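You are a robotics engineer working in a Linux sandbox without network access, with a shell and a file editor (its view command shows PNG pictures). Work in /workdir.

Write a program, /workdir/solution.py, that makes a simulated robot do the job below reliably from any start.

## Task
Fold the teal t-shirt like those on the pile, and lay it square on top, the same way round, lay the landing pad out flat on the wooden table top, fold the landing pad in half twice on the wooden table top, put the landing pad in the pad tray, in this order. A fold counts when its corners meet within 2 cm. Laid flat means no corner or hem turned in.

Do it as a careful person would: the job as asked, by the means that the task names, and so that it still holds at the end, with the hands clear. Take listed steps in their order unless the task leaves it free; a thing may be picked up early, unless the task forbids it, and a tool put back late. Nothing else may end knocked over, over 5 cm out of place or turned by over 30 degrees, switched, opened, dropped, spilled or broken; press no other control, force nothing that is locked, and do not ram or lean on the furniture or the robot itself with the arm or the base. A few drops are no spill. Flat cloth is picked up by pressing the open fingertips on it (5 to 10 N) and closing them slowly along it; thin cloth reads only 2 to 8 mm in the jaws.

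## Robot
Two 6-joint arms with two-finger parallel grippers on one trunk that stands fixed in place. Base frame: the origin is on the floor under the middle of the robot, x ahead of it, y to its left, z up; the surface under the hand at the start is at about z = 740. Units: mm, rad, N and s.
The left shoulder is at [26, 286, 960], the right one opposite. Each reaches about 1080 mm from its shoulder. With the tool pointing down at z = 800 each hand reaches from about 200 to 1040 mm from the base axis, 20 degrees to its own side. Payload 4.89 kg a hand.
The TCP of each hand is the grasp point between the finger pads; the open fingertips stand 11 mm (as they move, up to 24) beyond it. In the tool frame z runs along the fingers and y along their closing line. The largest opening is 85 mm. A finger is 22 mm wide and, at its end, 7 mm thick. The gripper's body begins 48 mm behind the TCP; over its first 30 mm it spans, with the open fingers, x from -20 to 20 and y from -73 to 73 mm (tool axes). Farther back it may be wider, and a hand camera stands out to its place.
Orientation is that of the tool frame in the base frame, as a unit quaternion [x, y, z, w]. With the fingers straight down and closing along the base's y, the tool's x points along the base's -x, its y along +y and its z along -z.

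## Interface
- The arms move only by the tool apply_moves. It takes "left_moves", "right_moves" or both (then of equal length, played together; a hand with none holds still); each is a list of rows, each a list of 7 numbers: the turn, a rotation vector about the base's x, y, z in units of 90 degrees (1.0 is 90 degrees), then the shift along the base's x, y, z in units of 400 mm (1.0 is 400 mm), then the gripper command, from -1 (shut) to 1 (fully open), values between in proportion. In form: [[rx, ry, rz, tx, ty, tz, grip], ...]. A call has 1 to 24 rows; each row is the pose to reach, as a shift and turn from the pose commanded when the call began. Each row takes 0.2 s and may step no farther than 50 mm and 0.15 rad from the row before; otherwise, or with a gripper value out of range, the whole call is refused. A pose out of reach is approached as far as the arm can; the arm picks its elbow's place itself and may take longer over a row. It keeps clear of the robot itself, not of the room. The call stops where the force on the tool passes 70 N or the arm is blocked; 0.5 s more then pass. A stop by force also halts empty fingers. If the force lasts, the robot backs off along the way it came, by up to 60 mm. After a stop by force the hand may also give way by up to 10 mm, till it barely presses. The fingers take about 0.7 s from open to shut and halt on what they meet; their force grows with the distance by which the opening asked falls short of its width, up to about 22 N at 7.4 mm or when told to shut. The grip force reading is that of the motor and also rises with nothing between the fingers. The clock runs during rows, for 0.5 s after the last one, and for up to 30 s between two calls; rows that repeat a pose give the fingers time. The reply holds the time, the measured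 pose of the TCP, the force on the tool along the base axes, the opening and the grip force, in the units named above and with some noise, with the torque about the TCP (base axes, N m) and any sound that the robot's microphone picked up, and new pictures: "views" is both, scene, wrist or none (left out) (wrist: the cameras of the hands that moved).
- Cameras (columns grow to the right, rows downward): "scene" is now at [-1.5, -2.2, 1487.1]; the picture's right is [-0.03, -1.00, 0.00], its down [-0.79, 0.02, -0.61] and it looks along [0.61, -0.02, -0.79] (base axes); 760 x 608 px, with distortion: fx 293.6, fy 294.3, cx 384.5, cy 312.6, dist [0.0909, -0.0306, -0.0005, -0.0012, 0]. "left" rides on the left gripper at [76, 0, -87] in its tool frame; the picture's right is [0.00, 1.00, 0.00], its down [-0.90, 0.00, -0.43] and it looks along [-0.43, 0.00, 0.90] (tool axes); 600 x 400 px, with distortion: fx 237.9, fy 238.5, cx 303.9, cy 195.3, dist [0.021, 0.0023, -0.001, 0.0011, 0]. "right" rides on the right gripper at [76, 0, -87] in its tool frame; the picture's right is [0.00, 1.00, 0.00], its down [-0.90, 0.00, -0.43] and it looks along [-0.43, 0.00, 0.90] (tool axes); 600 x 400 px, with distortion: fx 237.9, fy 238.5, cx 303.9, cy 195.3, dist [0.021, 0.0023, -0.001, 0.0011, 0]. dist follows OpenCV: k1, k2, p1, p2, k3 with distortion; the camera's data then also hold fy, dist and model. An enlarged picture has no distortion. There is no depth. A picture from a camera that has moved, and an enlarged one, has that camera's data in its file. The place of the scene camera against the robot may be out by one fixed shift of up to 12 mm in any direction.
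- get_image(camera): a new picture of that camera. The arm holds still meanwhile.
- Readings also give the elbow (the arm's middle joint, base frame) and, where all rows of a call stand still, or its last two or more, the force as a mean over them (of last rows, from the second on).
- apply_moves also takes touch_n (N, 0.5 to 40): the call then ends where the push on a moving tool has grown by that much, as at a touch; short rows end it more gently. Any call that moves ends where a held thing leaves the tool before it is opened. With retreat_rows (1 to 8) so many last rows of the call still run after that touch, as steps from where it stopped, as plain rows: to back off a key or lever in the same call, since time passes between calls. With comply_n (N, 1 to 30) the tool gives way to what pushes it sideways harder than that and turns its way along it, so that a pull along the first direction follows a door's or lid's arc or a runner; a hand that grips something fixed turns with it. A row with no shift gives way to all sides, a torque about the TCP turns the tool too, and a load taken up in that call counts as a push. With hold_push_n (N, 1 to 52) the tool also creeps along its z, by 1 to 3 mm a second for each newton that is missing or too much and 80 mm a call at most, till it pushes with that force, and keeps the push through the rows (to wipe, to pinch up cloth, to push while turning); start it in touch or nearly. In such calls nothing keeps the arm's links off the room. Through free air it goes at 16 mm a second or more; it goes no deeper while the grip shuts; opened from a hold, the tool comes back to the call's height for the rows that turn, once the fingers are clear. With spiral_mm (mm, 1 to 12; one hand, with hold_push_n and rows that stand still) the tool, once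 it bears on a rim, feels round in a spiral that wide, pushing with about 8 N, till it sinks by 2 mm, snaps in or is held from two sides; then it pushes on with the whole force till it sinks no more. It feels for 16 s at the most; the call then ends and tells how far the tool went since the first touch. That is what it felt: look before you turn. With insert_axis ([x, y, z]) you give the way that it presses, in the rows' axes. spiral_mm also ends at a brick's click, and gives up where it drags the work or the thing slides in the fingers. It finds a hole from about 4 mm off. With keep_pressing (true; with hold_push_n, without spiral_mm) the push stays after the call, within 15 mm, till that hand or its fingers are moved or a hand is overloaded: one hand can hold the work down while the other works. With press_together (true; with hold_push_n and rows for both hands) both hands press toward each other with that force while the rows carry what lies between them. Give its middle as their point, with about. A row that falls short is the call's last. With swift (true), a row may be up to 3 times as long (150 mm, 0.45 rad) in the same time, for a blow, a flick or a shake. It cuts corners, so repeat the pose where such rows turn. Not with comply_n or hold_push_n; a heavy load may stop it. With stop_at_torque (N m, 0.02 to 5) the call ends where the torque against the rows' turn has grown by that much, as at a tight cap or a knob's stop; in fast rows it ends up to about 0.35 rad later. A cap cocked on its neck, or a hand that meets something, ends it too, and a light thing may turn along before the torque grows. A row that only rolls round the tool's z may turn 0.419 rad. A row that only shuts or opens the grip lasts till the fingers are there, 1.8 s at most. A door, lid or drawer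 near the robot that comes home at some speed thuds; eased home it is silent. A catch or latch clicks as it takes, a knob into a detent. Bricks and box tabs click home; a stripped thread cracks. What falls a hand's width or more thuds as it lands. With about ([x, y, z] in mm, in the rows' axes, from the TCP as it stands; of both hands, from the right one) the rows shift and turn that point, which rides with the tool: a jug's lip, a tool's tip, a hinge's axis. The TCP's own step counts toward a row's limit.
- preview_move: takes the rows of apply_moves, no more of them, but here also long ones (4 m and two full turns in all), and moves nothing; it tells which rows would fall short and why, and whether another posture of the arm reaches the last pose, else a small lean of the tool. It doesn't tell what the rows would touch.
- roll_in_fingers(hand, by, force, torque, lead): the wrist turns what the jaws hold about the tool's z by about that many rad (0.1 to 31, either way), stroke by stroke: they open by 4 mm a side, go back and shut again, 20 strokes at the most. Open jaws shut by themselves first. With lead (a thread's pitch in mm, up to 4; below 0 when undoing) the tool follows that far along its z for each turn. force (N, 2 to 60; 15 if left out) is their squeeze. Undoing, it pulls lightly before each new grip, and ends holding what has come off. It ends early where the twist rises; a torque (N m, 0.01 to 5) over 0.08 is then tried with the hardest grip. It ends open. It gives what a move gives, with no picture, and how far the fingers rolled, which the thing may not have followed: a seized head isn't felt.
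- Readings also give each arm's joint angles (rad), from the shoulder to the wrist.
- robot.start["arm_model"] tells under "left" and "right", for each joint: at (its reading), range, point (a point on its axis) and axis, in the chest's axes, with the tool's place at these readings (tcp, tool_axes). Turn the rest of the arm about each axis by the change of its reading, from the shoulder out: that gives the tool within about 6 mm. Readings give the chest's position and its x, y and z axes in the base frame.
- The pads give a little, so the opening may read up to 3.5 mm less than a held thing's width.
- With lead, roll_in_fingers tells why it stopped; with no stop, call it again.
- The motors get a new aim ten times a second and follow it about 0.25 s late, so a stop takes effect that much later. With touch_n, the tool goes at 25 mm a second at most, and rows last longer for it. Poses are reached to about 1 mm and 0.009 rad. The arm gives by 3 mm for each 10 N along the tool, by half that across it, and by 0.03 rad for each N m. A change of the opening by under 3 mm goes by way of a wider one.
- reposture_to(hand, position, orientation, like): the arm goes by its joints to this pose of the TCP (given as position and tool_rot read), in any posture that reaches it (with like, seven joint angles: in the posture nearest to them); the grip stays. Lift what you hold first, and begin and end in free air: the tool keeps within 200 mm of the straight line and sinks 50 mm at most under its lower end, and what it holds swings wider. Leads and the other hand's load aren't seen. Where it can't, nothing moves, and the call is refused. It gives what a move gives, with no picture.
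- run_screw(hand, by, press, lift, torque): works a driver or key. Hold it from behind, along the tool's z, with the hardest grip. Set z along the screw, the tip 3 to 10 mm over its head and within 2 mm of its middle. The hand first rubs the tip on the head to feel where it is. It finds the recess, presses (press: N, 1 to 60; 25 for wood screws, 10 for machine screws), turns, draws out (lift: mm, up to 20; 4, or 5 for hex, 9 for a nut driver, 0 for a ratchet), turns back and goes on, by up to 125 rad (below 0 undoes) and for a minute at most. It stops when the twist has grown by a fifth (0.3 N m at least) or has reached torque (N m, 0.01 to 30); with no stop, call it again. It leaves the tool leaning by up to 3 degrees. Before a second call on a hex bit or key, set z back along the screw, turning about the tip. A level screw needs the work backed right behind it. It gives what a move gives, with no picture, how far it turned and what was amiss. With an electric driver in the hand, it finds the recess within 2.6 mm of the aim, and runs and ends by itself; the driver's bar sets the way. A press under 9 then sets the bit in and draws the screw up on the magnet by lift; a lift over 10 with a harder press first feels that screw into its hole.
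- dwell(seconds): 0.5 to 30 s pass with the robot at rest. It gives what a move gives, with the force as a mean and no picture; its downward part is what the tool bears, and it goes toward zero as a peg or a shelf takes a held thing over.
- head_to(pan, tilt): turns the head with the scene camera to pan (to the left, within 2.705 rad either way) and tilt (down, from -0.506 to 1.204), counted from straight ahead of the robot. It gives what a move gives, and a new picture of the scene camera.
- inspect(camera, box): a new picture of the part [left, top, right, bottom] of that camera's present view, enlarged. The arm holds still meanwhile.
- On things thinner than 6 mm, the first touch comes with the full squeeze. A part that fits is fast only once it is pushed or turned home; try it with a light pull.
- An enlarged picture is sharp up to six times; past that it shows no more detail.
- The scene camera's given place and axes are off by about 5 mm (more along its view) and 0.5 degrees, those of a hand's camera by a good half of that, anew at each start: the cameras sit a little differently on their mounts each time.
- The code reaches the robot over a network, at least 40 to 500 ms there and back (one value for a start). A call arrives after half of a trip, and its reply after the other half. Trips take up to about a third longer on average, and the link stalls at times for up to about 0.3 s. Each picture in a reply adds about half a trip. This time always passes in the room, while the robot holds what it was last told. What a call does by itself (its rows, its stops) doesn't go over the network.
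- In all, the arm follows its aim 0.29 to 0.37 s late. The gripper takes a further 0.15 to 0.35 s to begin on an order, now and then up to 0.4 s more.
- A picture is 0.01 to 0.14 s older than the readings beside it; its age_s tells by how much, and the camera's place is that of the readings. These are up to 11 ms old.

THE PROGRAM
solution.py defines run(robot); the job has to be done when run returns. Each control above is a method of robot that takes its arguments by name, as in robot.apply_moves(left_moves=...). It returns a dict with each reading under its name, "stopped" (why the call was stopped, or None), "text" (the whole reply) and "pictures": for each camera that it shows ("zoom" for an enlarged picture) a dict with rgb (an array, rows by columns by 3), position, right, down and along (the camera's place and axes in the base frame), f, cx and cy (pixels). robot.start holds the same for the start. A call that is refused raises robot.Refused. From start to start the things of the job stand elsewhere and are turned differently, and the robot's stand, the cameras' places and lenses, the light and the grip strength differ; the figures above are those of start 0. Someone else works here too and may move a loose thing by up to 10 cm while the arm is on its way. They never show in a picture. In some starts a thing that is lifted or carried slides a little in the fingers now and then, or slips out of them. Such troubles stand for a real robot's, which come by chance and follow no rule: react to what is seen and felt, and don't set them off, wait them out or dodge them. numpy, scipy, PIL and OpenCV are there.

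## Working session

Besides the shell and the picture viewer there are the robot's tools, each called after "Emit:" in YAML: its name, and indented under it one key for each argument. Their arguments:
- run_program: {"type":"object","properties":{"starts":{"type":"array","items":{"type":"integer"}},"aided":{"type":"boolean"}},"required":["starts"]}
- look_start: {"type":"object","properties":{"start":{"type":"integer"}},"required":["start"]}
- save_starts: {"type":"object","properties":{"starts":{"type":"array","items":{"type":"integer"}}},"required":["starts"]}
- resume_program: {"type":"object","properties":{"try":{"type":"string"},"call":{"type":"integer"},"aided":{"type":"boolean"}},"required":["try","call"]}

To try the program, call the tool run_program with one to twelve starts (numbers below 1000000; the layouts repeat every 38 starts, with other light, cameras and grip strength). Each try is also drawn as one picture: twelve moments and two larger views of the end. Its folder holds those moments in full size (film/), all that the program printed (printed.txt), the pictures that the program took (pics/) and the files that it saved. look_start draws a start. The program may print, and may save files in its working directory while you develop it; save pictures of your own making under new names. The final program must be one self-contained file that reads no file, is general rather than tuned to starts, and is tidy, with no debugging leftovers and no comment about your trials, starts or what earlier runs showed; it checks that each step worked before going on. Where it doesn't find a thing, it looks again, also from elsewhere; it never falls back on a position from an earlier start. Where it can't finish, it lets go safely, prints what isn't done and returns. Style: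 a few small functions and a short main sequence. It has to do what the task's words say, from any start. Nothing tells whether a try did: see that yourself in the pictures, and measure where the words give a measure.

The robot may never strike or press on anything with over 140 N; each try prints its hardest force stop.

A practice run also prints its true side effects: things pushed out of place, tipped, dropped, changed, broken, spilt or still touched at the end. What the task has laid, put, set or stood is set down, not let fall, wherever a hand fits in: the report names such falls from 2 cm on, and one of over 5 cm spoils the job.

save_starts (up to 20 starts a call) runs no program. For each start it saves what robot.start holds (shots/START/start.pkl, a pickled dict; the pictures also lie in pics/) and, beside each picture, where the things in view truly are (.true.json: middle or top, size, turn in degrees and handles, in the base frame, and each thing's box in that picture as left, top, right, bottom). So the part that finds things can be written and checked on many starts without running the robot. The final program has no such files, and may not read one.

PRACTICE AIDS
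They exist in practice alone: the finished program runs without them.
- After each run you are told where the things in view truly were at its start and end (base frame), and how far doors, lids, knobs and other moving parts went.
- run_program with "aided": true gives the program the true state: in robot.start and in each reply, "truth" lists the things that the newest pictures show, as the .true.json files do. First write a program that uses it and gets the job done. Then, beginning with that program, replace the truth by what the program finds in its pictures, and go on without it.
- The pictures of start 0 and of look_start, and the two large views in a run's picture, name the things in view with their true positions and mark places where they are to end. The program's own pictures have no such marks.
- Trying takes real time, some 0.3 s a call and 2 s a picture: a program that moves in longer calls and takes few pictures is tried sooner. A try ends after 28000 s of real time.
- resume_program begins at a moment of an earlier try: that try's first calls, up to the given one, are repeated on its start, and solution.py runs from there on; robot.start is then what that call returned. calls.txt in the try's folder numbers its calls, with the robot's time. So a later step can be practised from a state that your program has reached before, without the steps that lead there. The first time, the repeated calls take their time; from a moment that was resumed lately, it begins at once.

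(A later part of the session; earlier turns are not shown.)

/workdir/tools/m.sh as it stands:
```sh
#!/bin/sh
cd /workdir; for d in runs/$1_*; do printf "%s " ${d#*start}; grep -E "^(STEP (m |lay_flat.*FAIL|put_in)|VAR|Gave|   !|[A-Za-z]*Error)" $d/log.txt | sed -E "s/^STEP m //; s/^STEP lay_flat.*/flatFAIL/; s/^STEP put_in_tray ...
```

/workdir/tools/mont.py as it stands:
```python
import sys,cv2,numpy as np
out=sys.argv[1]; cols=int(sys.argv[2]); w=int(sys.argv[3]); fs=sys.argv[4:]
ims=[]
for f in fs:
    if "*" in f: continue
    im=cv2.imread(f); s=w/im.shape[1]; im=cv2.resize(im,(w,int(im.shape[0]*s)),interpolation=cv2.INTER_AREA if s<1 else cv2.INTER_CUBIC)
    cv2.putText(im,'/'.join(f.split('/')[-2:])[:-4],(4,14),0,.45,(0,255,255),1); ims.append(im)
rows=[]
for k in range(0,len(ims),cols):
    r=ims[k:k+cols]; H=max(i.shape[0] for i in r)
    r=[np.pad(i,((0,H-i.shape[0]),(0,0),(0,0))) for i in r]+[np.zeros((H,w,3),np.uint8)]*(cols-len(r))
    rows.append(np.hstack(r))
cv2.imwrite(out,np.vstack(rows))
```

Emit:
run_program:
  starts: [83,78,77,80,91,114,104,140,89,84,98,117]
  aided: true

```text
start 83: the program ran to its end; ended at 247 s after 118 calls; force stops 0; side effects: none; picture: runs/068_start83/film.png
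truly, at the start (base frame, mm): teal t-shirt middle [556.0, -200.0, 742.0], its own corners (two of the hem, then the upper outer ends) [[325.0, -33.0, 742.0], [325.0, -366.0, 742.0], [671.0, -452.0, 743.0], [671.0, 52.0, 743.0]], the middle of its top edge [759.0, -200.0, 742.0], 100% lying open; landing pad middle [432.0, 218.0, 739.0], its own corners [[259.0, 431.0, 727.0], [267.0, 52.0, 686.0], [598.0, 13.0, 749.0], [631.0, 393.0, 741.0]], 99% lying open; wooden table top top [655.0, -200.0, 740.0], turned -90.0 degrees; pad tray top [787.0, 396.0, 744.0], turned 6.0 degrees; pad tray middle [787.0, 396.0, 757.0], turned 6.0 degrees
truly, at the end (base frame, mm): teal t-shirt middle [502.0, -826.0, 774.0], its own corners (two of the hem, then the upper outer ends) [[421.0, -813.0, 741.0], [414.0, -905.0, 742.0], [482.0, -882.0, 741.0], [491.0, -792.0, 741.0]], the middle of its top edge [549.0, -825.0, 741.0], 20% lying open; landing pad middle [814.0, 396.0, 749.0], its own corners [[732.0, 293.0, 749.0], [739.0, 299.0, 745.0], [728.0, 301.0, 745.0], [731.0, 307.0, 747.0]], 27% lying open; wooden table top top [655.0, -200.0, 740.0], turned -90.0 degrees; pad tray top [789.0, 397.0, 744.0], turned 6.0 degrees; folded teal t-shirt middle [495.0, -605.0, 771.0], turned -89.0 degrees; folded teal t-shirt middle [505.0, -601.0, 750.0], turned -91.0 degrees; pad tray middle [789.0, 397.0, 757.0], turned 6.0 degrees

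start 78: the program ran to its end; ended at 255 s after 108 calls; force stops 0; side effects: none; picture: runs/068_start78/film.png
truly, at the start (base frame, mm): teal t-shirt middle [506.0, -150.0, 742.0], its own corners (two of the hem, then the upper outer ends) [[275.0, 17.0, 742.0], [275.0, -317.0, 742.0], [621.0, -402.0, 743.0], [621.0, 102.0, 743.0]], the middle of its top edge [709.0, -150.0, 742.0], 100% lying open; landing pad middle [399.0, 246.0, 740.0], its own corners [[210.0, 445.0, 731.0], [207.0, 63.0, 728.0], [581.0, 54.0, 747.0], [586.0, 435.0, 741.0]], 100% lying open; wooden table top top [605.0, -150.0, 740.0], turned -90.0 degrees; pad tray top [803.0, 288.0, 744.0], turned -163.0 degrees; pad tray middle [803.0, 288.0, 757.0], turned -163.0 degrees; folded teal t-shirt middle [445.0, -555.0, 771.0], turned -89.0 degrees; folded teal t-shirt middle [455.0, -551.0, 750.0], turned -91.0 degrees
truly, at the end (base frame, mm): teal t-shirt middle [445.0, -774.0, 777.0], its own corners (two of the hem, then the upper outer ends) [[395.0, -751.0, 741.0], [388.0, -835.0, 742.0], [452.0, -872.0, 741.0], [429.0, -748.0, 741.0]], the middle of its top edge [554.0, -754.0, 742.0], 19% lying open; landing pad middle [810.0, 294.0, 749.0], its own corners [[741.0, 185.0, 751.0], [735.0, 197.0, 745.0], [719.0, 200.0, 746.0], [738.0, 196.0, 748.0]], 28% lying open; wooden table top top [605.0, -150.0, 740.0], turned -90.0 degrees; pad tray top [803.0, 288.0, 744.0], turned -163.0 degrees; folded teal t-shirt middle [445.0, -555.0, 771.0], turned -89.0 degrees; folded teal t-shirt middle [455.0, -551.0, 750.0], turned -91.0 degrees

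start 77: the program ran to its end; ended at 321 s after 150 calls; force stops 1, the hardest at 70 N; side effects: none; picture: runs/068_start77/film.png
truly, at the start (base frame, mm): teal t-shirt middle [456.0, -250.0, 742.0], its own corners (two of the hem, then the upper outer ends) [[225.0, -83.0, 742.0], [225.0, -416.0, 742.0], [571.0, -502.0, 743.0], [571.0, 2.0, 743.0]], the middle of its top edge [659.0, -250.0, 742.0], 100% lying open; landing pad middle [353.0, 119.0, 755.0], its own corners [[246.0, 233.0, 754.0], [243.0, 23.0, 741.0], [459.0, 27.0, 741.0], [457.0, 218.0, 741.0]], 35% lying open; wooden table top top [555.0, -250.0, 740.0], turned -90.0 degrees; pad tray top [665.0, 365.0, 744.0], turned -89.0 degrees; pad tray middle [665.0, 365.0, 757.0], turned -89.0 degrees
truly, at the end (base frame, mm): teal t-shirt middle [400.0, -878.0, 777.0], its own corners (two of the hem, then the upper outer ends) [[313.0, -853.0, 741.0], [323.0, -936.0, 742.0], [397.0, -938.0, 741.0], [404.0, -811.0, 741.0]], the middle of its top edge [435.0, -932.0, 743.0], 17% lying open; landing pad middle [661.0, 379.0, 750.0], its own corners [[556.0, 318.0, 751.0], [560.0, 307.0, 745.0], [545.0, 312.0, 745.0], [560.0, 316.0, 749.0]], 27% lying open; wooden table top top [555.0, -250.0, 740.0], turned -90.0 degrees; pad tray top [665.0, 365.0, 744.0], turned -89.0 degrees; folded teal t-shirt middle [395.0, -655.0, 771.0], turned -89.0 degrees; folded teal t-shirt middle [405.0, -651.0, 750.0], turned -91.0 degrees; pad tray middle [665.0, 365.0, 757.0], turned -89.0 degrees

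start 80: the program ran to its end; ended at 210 s after 102 calls; force stops 0; side effects: none; picture: runs/068_start80/film.png
truly, at the start (base frame, mm): teal t-shirt middle [606.0, -300.0, 742.0], its own corners (two of the hem, then the upper outer ends) [[375.0, -133.0, 742.0], [375.0, -466.0, 742.0], [721.0, -552.0, 743.0], [721.0, -47.0, 742.0]], the middle of its top edge [809.0, -300.0, 742.0], 100% lying open; landing pad middle [531.0, 105.0, 741.0], its own corners [[324.0, 289.0, 741.0], [350.0, -92.0, 741.0], [727.0, -72.0, 746.0], [702.0, 308.0, 741.0]], 100% lying open; wooden table top top [705.0, -300.0, 740.0], turned -90.0 degrees; pad tray top [895.0, 173.0, 744.0], turned -64.0 degrees; pad tray middle [895.0, 173.0, 757.0], turned -64.0 degrees; folded teal t-shirt middle [545.0, -704.0, 771.0], turned -89.0 degrees; folded teal t-shirt middle [555.0, -700.0, 750.0], turned -91.0 degrees
truly, at the end (base frame, mm): teal t-shirt middle [541.0, -912.0, 769.0], its own corners (two of the hem, then the upper outer ends) [[484.0, -968.0, 742.0], [433.0, -997.0, 743.0], [553.0, -1032.0, 742.0], [549.0, -912.0, 741.0]], the middle of its top edge [602.0, -930.0, 744.0], 23% lying open; landing pad middle [913.0, 176.0, 750.0], its own corners [[864.0, 54.0, 750.0], [862.0, 62.0, 745.0], [859.0, 65.0, 746.0], [863.0, 64.0, 747.0]], 26% lying open; wooden table top top [705.0, -300.0, 740.0], turned -90.0 degrees; pad tray top [895.0, 173.0, 744.0], turned -64.0 degrees; folded teal t-shirt middle [545.0, -704.0, 771.0], turned -89.0 degrees; folded teal t-shirt middle [555.0, -700.0, 750.0], turned -91.0 degrees

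start 91: the program ran to its end; ended at 402 s after 169 calls; force stops 0; side effects: none; picture: runs/068_start91/film.png
truly, at the start (base frame, mm): teal t-shirt middle [506.0, -200.0, 742.0], its own corners (two of the hem, then the upper outer ends) [[275.0, -33.0, 742.0], [275.0, -366.0, 742.0], [621.0, -452.0, 743.0], [621.0, 52.0, 743.0]], the middle of its top edge [709.0, -200.0, 742.0], 100% lying open; landing pad middle [403.0, 169.0, 755.0], its own corners [[296.0, 283.0, 754.0], [293.0, 73.0, 741.0], [509.0, 77.0, 741.0], [507.0, 268.0, 741.0]], 35% lying open; wooden table top top [605.0, -200.0, 740.0], turned -90.0 degrees; pad tray top [763.0, 272.0, 744.0], turned -51.0 degrees; pad tray middle [763.0, 272.0, 757.0], turned -51.0 degrees
truly, at the end (base frame, mm): teal t-shirt middle [447.0, -821.0, 774.0], its own corners (two of the hem, then the upper outer ends) [[398.0, -807.0, 741.0], [359.0, -861.0, 742.0], [447.0, -848.0, 741.0], [424.0, -758.0, 741.0]], the middle of its top edge [519.0, -854.0, 742.0], 20% lying open; landing pad middle [761.0, 280.0, 749.0], its own corners [[711.0, 165.0, 752.0], [724.0, 164.0, 745.0], [713.0, 164.0, 745.0], [706.0, 169.0, 749.0]], 26% lying open; wooden table top top [605.0, -200.0, 740.0], turned -90.0 degrees; pad tray top [763.0, 272.0, 744.0], turned -51.0 degrees; folded teal t-shirt middle [445.0, -605.0, 771.0], turned -89.0 degrees; folded teal t-shirt middle [455.0, -601.0, 750.0], turned -91.0 degrees

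start 114: the program ran to its end; ended at 227 s after 100 calls; force stops 0; side effects: none; picture: runs/068_start114/film.png
truly, at the start (base frame, mm): teal t-shirt middle [606.0, -300.0, 742.0], its own corners (two of the hem, then the upper outer ends) [[375.0, -133.0, 742.0], [375.0, -466.0, 742.0], [721.0, -552.0, 743.0], [721.0, -47.0, 743.0]], the middle of its top edge [809.0, -300.0, 742.0], 100% lying open; landing pad middle [520.0, 118.0, 741.0], its own corners [[302.0, 285.0, 731.0], [355.0, -93.0, 741.0], [729.0, -44.0, 744.0], [675.0, 334.0, 741.0]], 100% lying open; wooden table top top [705.0, -300.0, 740.0], turned -90.0 degrees; pad tray top [910.0, 336.0, 744.0], turned -171.0 degrees; folded teal t-shirt middle [545.0, -704.0, 771.0], turned -89.0 degrees
truly, at the end (base frame, mm): teal t-shirt middle [541.0, -929.0, 778.0], its own corners (two of the hem, then the upper outer ends) [[484.0, -946.0, 741.0], [438.0, -981.0, 742.0], [558.0, -1010.0, 741.0], [527.0, -879.0, 741.0]], the middle of its top edge [559.0, -866.0, 742.0], 19% lying open; landing pad middle [923.0, 340.0, 753.0], its own corners [[851.0, 230.0, 750.0], [858.0, 241.0, 745.0], [853.0, 238.0, 747.0], [855.0, 241.0, 748.0]], 23% lying open; wooden table top top [705.0, -300.0, 740.0], turned -90.0 degrees; pad tray top [910.0, 336.0, 744.0], turned -171.0 degrees; folded teal t-shirt middle [545.0, -704.0, 771.0], turned -89.0 degrees; folded teal t-shirt middle [555.0, -700.0, 750.0], turned -91.0 degrees

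start 104: the program ran to its end; ended at 421 s after 200 calls; force stops 0; side effects: landing pad is still touched; picture: runs/068_start104/film.png
truly, at the start (base frame, mm): teal t-shirt middle [606.0, -200.0, 742.0], its own corners (two of the hem, then the upper outer ends) [[375.0, -33.0, 742.0], [375.0, -366.0, 742.0], [721.0, -452.0, 743.0], [721.0, 52.0, 743.0]], the middle of its top edge [809.0, -200.0, 742.0], 100% lying open; landing pad middle [503.0, 169.0, 755.0], its own corners [[396.0, 283.0, 754.0], [393.0, 73.0, 741.0], [609.0, 77.0, 741.0], [607.0, 268.0, 741.0]], 35% lying open; wooden table top top [705.0, -200.0, 740.0], turned -90.0 degrees; pad tray top [810.0, 267.0, 744.0], turned -20.0 degrees; pad tray middle [810.0, 267.0, 757.0], turned -20.0 degrees
truly, at the end (base frame, mm): teal t-shirt middle [550.0, -827.0, 778.0], its own corners (two of the hem, then the upper outer ends) [[497.0, -779.0, 742.0], [480.0, -871.0, 742.0], [566.0, -900.0, 741.0], [523.0, -777.0, 741.0]], the middle of its top edge [597.0, -873.0, 741.0], 18% lying open; landing pad middle [821.0, 254.0, 749.0], its own corners [[707.0, 191.0, 751.0], [709.0, 189.0, 745.0], [709.0, 197.0, 746.0], [724.0, 191.0, 748.0]], 26% lying open; wooden table top top [705.0, -200.0, 740.0], turned -90.0 degrees; pad tray top [810.0, 267.0, 744.0], turned -20.0 degrees; pad tray middle [810.0, 267.0, 757.0], turned -20.0 degrees; folded teal t-shirt middle [545.0, -605.0, 771.0], turned -89.0 degrees; folded teal t-shirt middle [555.0, -601.0, 750.0], turned -91.0 degrees

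start 140: the program ran to its end; ended at 197 s after 102 calls; force stops 0; side effects: none; picture: runs/068_start140/film.png
truly, at the start (base frame, mm): teal t-shirt middle [656.0, -150.0, 742.0], its own corners (two of the hem, then the upper outer ends) [[425.0, 17.0, 742.0], [425.0, -316.0, 742.0], [771.0, -402.0, 743.0], [771.0, 102.0, 743.0]], the middle of its top edge [859.0, -150.0, 742.0], 100% lying open; landing pad middle [526.0, 272.0, 737.0], its own corners [[388.0, 513.0, 741.0], [364.0, 145.0, 656.0], [652.0, 39.0, 741.0], [752.0, 408.0, 741.0]], 98% lying open; wooden table top top [755.0, -150.0, 740.0], turned -90.0 degrees; pad tray top [966.0, 351.0, 744.0], turned 84.0 degrees; pad tray middle [966.0, 351.0, 757.0], turned 84.0 degrees
truly, at the end (base frame, mm): teal t-shirt middle [594.0, -784.0, 776.0], its own corners (two of the hem, then the upper outer ends) [[523.0, -752.0, 741.0], [512.0, -831.0, 742.0], [624.0, -861.0, 741.0], [569.0, -748.0, 741.0]], the middle of its top edge [612.0, -758.0, 742.0], 18% lying open; landing pad middle [979.0, 345.0, 751.0], its own corners [[888.0, 249.0, 751.0], [902.0, 257.0, 745.0], [888.0, 259.0, 745.0], [895.0, 257.0, 749.0]], 24% lying open; wooden table top top [755.0, -150.0, 740.0], turned -90.0 degrees; pad tray top [966.0, 351.0, 744.0], turned 84.0 degrees; folded teal t-shirt middle [595.0, -555.0, 771.0], turned -89.0 degrees; folded teal t-shirt middle [605.0, -551.0, 750.0], turned -91.0 degrees

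start 89: the program ran to its end; ended at 250 s after 120 calls; force stops 0; side effects: none; picture: runs/068_start89/film.png
truly, at the start (base frame, mm): teal t-shirt middle [656.0, -150.0, 742.0], its own corners (two of the hem, then the upper outer ends) [[425.0, 17.0, 742.0], [425.0, -316.0, 742.0], [771.0, -402.0, 743.0], [771.0, 102.0, 743.0]], the middle of its top edge [859.0, -150.0, 742.0], 100% lying open; landing pad middle [537.0, 264.0, 739.0], its own corners [[363.0, 434.0, 687.0], [367.0, 57.0, 738.0], [742.0, 98.0, 748.0], [695.0, 477.0, 741.0]], 100% lying open; wooden table top top [755.0, -150.0, 740.0], turned -90.0 degrees; pad tray top [918.0, 357.0, 744.0], turned -106.0 degrees; folded teal t-shirt middle [595.0, -555.0, 771.0], turned -89.0 degrees; folded teal t-shirt middle [605.0, -551.0, 750.0], turned -91.0 degrees
truly, at the end (base frame, mm): teal t-shirt middle [597.0, -789.0, 776.0], its own corners (two of the hem, then the upper outer ends) [[542.0, -771.0, 741.0], [503.0, -831.0, 742.0], [606.0, -864.0, 741.0], [582.0, -744.0, 741.0]], the middle of its top edge [616.0, -726.0, 744.0], 19% lying open; landing pad middle [932.0, 362.0, 749.0], its own corners [[810.0, 317.0, 750.0], [821.0, 309.0, 745.0], [815.0, 318.0, 746.0], [814.0, 322.0, 747.0]], 27% lying open; wooden table top top [755.0, -150.0, 740.0], turned -90.0 degrees; pad tray top [918.0, 357.0, 744.0], turned -106.0 degrees; folded teal t-shirt middle [595.0, -555.0, 771.0], turned -89.0 degrees; folded teal t-shirt middle [605.0, -551.0, 750.0], turned -91.0 degrees

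start 84: the program ran to its end; ended at 249 s after 119 calls; force stops 0; side effects: none; picture: runs/068_start84/film.png
truly, at the start (base frame, mm): teal t-shirt middle [506.0, -250.0, 742.0], its own corners (two of the hem, then the upper outer ends) [[275.0, -83.0, 742.0], [275.0, -416.0, 742.0], [621.0, -502.0, 743.0], [621.0, 2.0, 743.0]], the middle of its top edge [709.0, -250.0, 742.0], 100% lying open; landing pad middle [379.0, 159.0, 738.0], its own corners [[212.0, 336.0, 685.0], [209.0, -44.0, 726.0], [580.0, -13.0, 748.0], [543.0, 367.0, 741.0]], 98% lying open; wooden table top top [605.0, -250.0, 740.0], turned -90.0 degrees; pad tray top [732.0, 375.0, 744.0], turned -18.0 degrees; pad tray middle [732.0, 375.0, 757.0], turned -18.0 degrees
truly, at the end (base frame, mm): teal t-shirt middle [445.0, -870.0, 776.0], its own corners (two of the hem, then the upper outer ends) [[407.0, -884.0, 741.0], [340.0, -941.0, 742.0], [463.0, -969.0, 741.0], [414.0, -824.0, 741.0]], the middle of its top edge [503.0, -871.0, 742.0], 21% lying open; landing pad middle [746.0, 363.0, 749.0], its own corners [[634.0, 296.0, 750.0], [632.0, 302.0, 745.0], [637.0, 306.0, 747.0], [637.0, 312.0, 748.0]], 27% lying open; wooden table top top [605.0, -250.0, 740.0], turned -90.0 degrees; pad tray top [732.0, 375.0, 744.0], turned -18.0 degrees; folded teal t-shirt middle [445.0, -655.0, 771.0], turned -89.0 degrees; folded teal t-shirt middle [455.0, -651.0, 750.0], turned -91.0 degrees; pad tray middle [732.0, 375.0, 757.0], turned -18.0 degrees

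start 98: the program ran to its end; ended at 209 s after 110 calls; force stops 0; side effects: none; picture: runs/068_start98/film.png
truly, at the start (base frame, mm): teal t-shirt middle [656.0, -250.0, 742.0], its own corners (two of the hem, then the upper outer ends) [[425.0, -83.0, 742.0], [425.0, -416.0, 742.0], [771.0, -502.0, 743.0], [771.0, 3.0, 743.0]], the middle of its top edge [859.0, -250.0, 742.0], 100% lying open; landing pad middle [545.0, 165.0, 739.0], its own corners [[396.0, 399.0, 741.0], [366.0, 26.0, 683.0], [683.0, -58.0, 753.0], [764.0, 313.0, 741.0]], 100% lying open; wooden table top top [755.0, -250.0, 740.0], turned -90.0 degrees; pad tray top [905.0, 350.0, 744.0], turned 34.0 degrees; pad tray middle [905.0, 350.0, 757.0], turned 34.0 degrees; folded teal t-shirt middle [595.0, -654.0, 771.0], turned -89.0 degrees; folded teal t-shirt middle [605.0, -650.0, 750.0], turned -91.0 degrees
truly, at the end (base frame, mm): teal t-shirt middle [599.0, -876.0, 777.0], its own corners (two of the hem, then the upper outer ends) [[545.0, -898.0, 742.0], [515.0, -959.0, 742.0], [603.0, -968.0, 741.0], [586.0, -850.0, 741.0]], the middle of its top edge [617.0, -832.0, 742.0], 19% lying open; landing pad middle [891.0, 365.0, 749.0], its own corners [[833.0, 253.0, 750.0], [828.0, 258.0, 745.0], [815.0, 256.0, 754.0], [828.0, 262.0, 749.0]], 27% lying open; wooden table top top [755.0, -250.0, 740.0], turned -90.0 degrees; pad tray top [905.0, 350.0, 744.0], turned 34.0 degrees; folded teal t-shirt middle [595.0, -654.0, 771.0], turned -89.0 degrees; folded teal t-shirt middle [605.0, -650.0, 750.0], turned -91.0 degrees

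start 117: the program ran to its end; ended at 424 s after 229 calls; force stops 4, the hardest at 70 N; side effects: landing pad is still touched; picture: runs/068_start117/film.png
truly, at the start (base frame, mm): teal t-shirt middle [606.0, -150.0, 742.0], its own corners (two of the hem, then the upper outer ends) [[375.0, 17.0, 742.0], [375.0, -316.0, 742.0], [721.0, -402.0, 743.0], [721.0, 102.0, 743.0]], the middle of its top edge [809.0, -150.0, 742.0], 100% lying open; landing pad middle [483.0, 261.0, 739.0], its own corners [[313.0, 435.0, 686.0], [313.0, 56.0, 731.0], [686.0, 92.0, 748.0], [644.0, 471.0, 741.0]], 100% lying open; wooden table top top [705.0, -150.0, 740.0], turned -90.0 degrees; pad tray top [868.0, 253.0, 744.0], turned 1.0 degrees; pad tray middle [868.0, 253.0, 757.0], turned 1.0 degrees; folded teal t-shirt middle [545.0, -555.0, 771.0], turned -89.0 degrees; folded teal t-shirt middle [555.0, -551.0, 750.0], turned -91.0 degrees
truly, at the end (base frame, mm): teal t-shirt middle [549.0, -771.0, 776.0], its own corners (two of the hem, then the upper outer ends) [[473.0, -756.0, 742.0], [468.0, -841.0, 742.0], [558.0, -865.0, 741.0], [550.0, -728.0, 741.0]], the middle of its top edge [596.0, -704.0, 742.0], 20% lying open; landing pad middle [613.0, 143.0, 761.0], its own corners [[576.0, 26.0, 747.0], [561.0, 48.0, 741.0], [562.0, 34.0, 741.0], [566.0, 35.0, 743.0]], 21% lying open; wooden table top top [705.0, -150.0, 740.0], turned -90.0 degrees; pad tray top [868.0, 253.0, 744.0], turned 1.0 degrees; pad tray middle [868.0, 253.0, 757.0], turned 1.0 degrees; folded teal t-shirt middle [545.0, -555.0, 771.0], turned -89.0 degrees; folded teal t-shirt middle [555.0, -551.0, 750.0], turned -91.0 degrees
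```

```bash
cd /workdir; tools/m.sh 068 | sed -E 's/ +! call[^;]*;( the comm[^;]*;| short[^;]*;)?/!/g' | sort -k2,2; python3 tools/tow2.py 068; grep -c 'STEP hang_out.*ok' runs/068*/log.txt | sed 's/runs.068_start//; s/.log.txt//' | tr '\n' ' '; python3 tools/mont.py my/m2.png 4 400 runs/068_start*/*_put_in_tray.png;  python3 tools/mont.py my/m3.png 4 400 runs/068_start*/*_even_corners.png
```

```text
104 (0.4,0.2,0);!![12,1] [9,1];[-6,-9] c1[8,-2] (-12,3 17,-11 -14,-10);free (-12,3 3,-1 -28,2) 32 z43;t (-12,3 4,0 -16,-4) 21 z40;TRAY (-3,8 13,7 -3,1) max 17 FAIL budget;Gave up budget;
84 (0.4,0.2,0);[12,-2] [7,3];[-10,-13] c1[6,-1] (-11,2 2,-9 -16,-14);free (-11,2 -11,2 -29,0) 29 z40;t (-11,2 -11,2 -10,-14) 18 z39;TRAY (4,5 2,11 4,-5) max 16 ok;
80 (0.4,0.2,0);[13,0] [7,3];[-12,-8] c1[6,1] (-13,1 0,-11 -18,-13);free (-13,1 -8,-3 -26,-3) 27 z41;t (-13,0 -8,-3 -12,-13) 19 z39;TRAY (-1,4 2,1 -2,-8) max 13 ok;
83 (0.4,0.2,0);[13,0] [8,6];[-12,-12] c1[6,5] (-12,-1 -2,-13 -19,-18);free (-12,-1 -10,-3 -27,-6) 28 z39;t (-12,-1 -10,-3 -11,-17) 21 z38;TRAY (-11,3 -7,9 -8,-5) max 14 ok;
117 (0.6,0.4,0.2);!!!![16,-4] [2,16];[-4,-12] c1[3,12] (-3,-15 11,-25 -8,-26);free (-3,-15 1,-16 -25,-12) 28 z35;t (-3,-15 -1,-16 -2,-27) 27 z37;TRAY (1,-14 5,-13 15,-22) max 27 FAIL budget;Gave up budget;
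77 (0.6,0.4,0.2);![19,4] [5,8];[-15,-5] c1[3,10] (-16,0 4,-19 -20,-17);free (-16,0 -3,-12 -26,-8) 27 z50;t (-16,-1 -1,-11 -24,-10) 26 z49;TRAY (-15,5 0,9 -4,11) max 16 ok;
114 (0.6,0.4,0.2);[12,3] [7,9];[-3,-13] c1[6,7] (-9,-8 14,-21 -9,-21);free (-9,-8 -1,-7 -29,-2) 29 z48;t (-9,-8 -1,-7 -9,-18) 20 z45;TRAY (-5,-2 -3,0 -9,-10) max 14 ok;
89 (0.6,0.4,0.2);[9,1] [6,8];[-12,-10] c1[7,5] (-15,1 -2,-15 -19,-16);free (-15,1 -13,-5 -30,-5) 31 z49;t (-16,0 -13,-5 -22,-12) 25 z47;TRAY (-8,7 -10,11 -13,5) max 15 ok;
140 (0.65,0.3,0);[10,1] [8,6];[-14,-8] c1[7,6] (-12,-2 -1,-14 -20,-15);free (-12,-2 -4,-10 -23,-10) 25 z35;t (-12,-2 -4,-10 -11,-18) 22 z35;TRAY (-14,1 -7,-1 -13,-9) max 17 ok;
78 (0.65,0.3,0);[11,1] [9,8];[-10,-9] c1[8,6] (-17,-1 1,-16 -18,-16);free (-16,-1 -7,-9 -27,-8) 28 z53;t (-17,-1 -7,-9 -13,-17) 22 z51;TRAY (-14,8 3,-2 2,-13) max 27 ok;
98 (0.65,0.3,0);[13,0] [9,14];[-7,-12] c1[8,12] (-17,-6 5,-26 -15,-27);free (-18,-6 -10,-13 -29,-12) 32 z47;t (-16,-7 -8,-14 -23,-16) 28 z45;TRAY (-12,6 2,3 1,-7) max 19 ok;
91 (0.65,0.3,0);[14,3] [10,10];[0,-18] c1[6,7] (-11,-7 6,-21 -7,-24);free (-11,-7 -14,-2 -28,-3) 28 z36;t (-12,-7 -14,-3 -14,-13) 20 z37;TRAY (-9,7 -11,15 -10,9) max 19 ok;
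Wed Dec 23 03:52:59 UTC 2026
068  104 tray-0.3 z40 | u-257 dir1.5 lag0.56 ; u0 dir0.3 lag-0.05 | before 12,-3 16,-3 -5,-7 | change c1 c3 c0 -9,-4 1,3 6,-1
068  114 tray0.2 z45 | u-302 dir0.8 lag0.23 ; u0 dir0.3 lag-0.04 | before 9,8 9,1 1,-10 | change c1 c3 c0 -4,-5 -5,2 -2,2
068  117 tray0.0 z37 | u0 dir0.9 lag0.30 | before 3,15 3,-2 1,-12 | change c1 c3 c0 0,-1 1,1 10,0
068  140 tray-0.1 z35 | u-296 dir1.2 lag0.38 ; u0 dir0.3 lag-0.02 | before 12,3 8,-8 2,-16 | change c1 c3 c0 2,-3 -1,7 0,6
068   77 tray0.0 z49 | u-255 dir1.5 lag0.23 ; u0 dir0.3 lag-0.40 | before 16,2 15,-10 -9,-9 | change c1 c3 c0 -1,-2 -3,18 17,18
068   78 tray0.3 z51 | u-304 dir0.6 lag0.05 ; u0 dir0.3 lag-0.25 | before 17,1 10,-7 4,-15 | change c1 c3 c0 -1,-5 8,2 16,-1
068   80 tray0.5 z39 | u-305 dir-0.1 lag-0.25 ; u0 dir0.3 lag-0.18 | before 13,0 5,-3 1,-14 | change c1 c3 c0 -11,-3 -2,1 1,2
068   83 tray0.1 z38 | u-305 dir1.2 lag0.39 ; u0 dir0.3 lag-0.06 | before 12,1 2,-2 1,-16 | change c1 c3 c0 -1,-4 0,8 2,8
068   84 tray-0.3 z39 | u-254 dir1.7 lag0.61 ; u0 dir0.3 lag-0.03 | before 11,-2 0,0 1,-16 | change c1 c3 c0 -14,-3 -2,6 0,6
068   89 tray-0.3 z47 | u-300 dir1.5 lag0.32 ; u0 dir0.3 lag-0.22 | before 16,0 3,-5 -6,-12 | change c1 c3 c0 -6,-5 -6,8 1,8
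068   91 tray0.7 z37 | u-303 dir0.1 lag-0.25 ; u0 dir0.3 lag-0.29 | before 12,7 -2,4 -2,-6 | change c1 c3 c0 -2,-12 -2,3 1,8
068   98 tray0.6 z45 | u-304 dir0.2 lag-0.35 ; u0 dir0.3 lag-0.47 | before 16,7 9,-7 -7,-9 | change c1 c3 c0 -3,-7 5,11 25,3
104:3 114:1 117:5 140:1 77:2 78:1 80:1 83:1 84:1 89:1 91:2 98:1 
```

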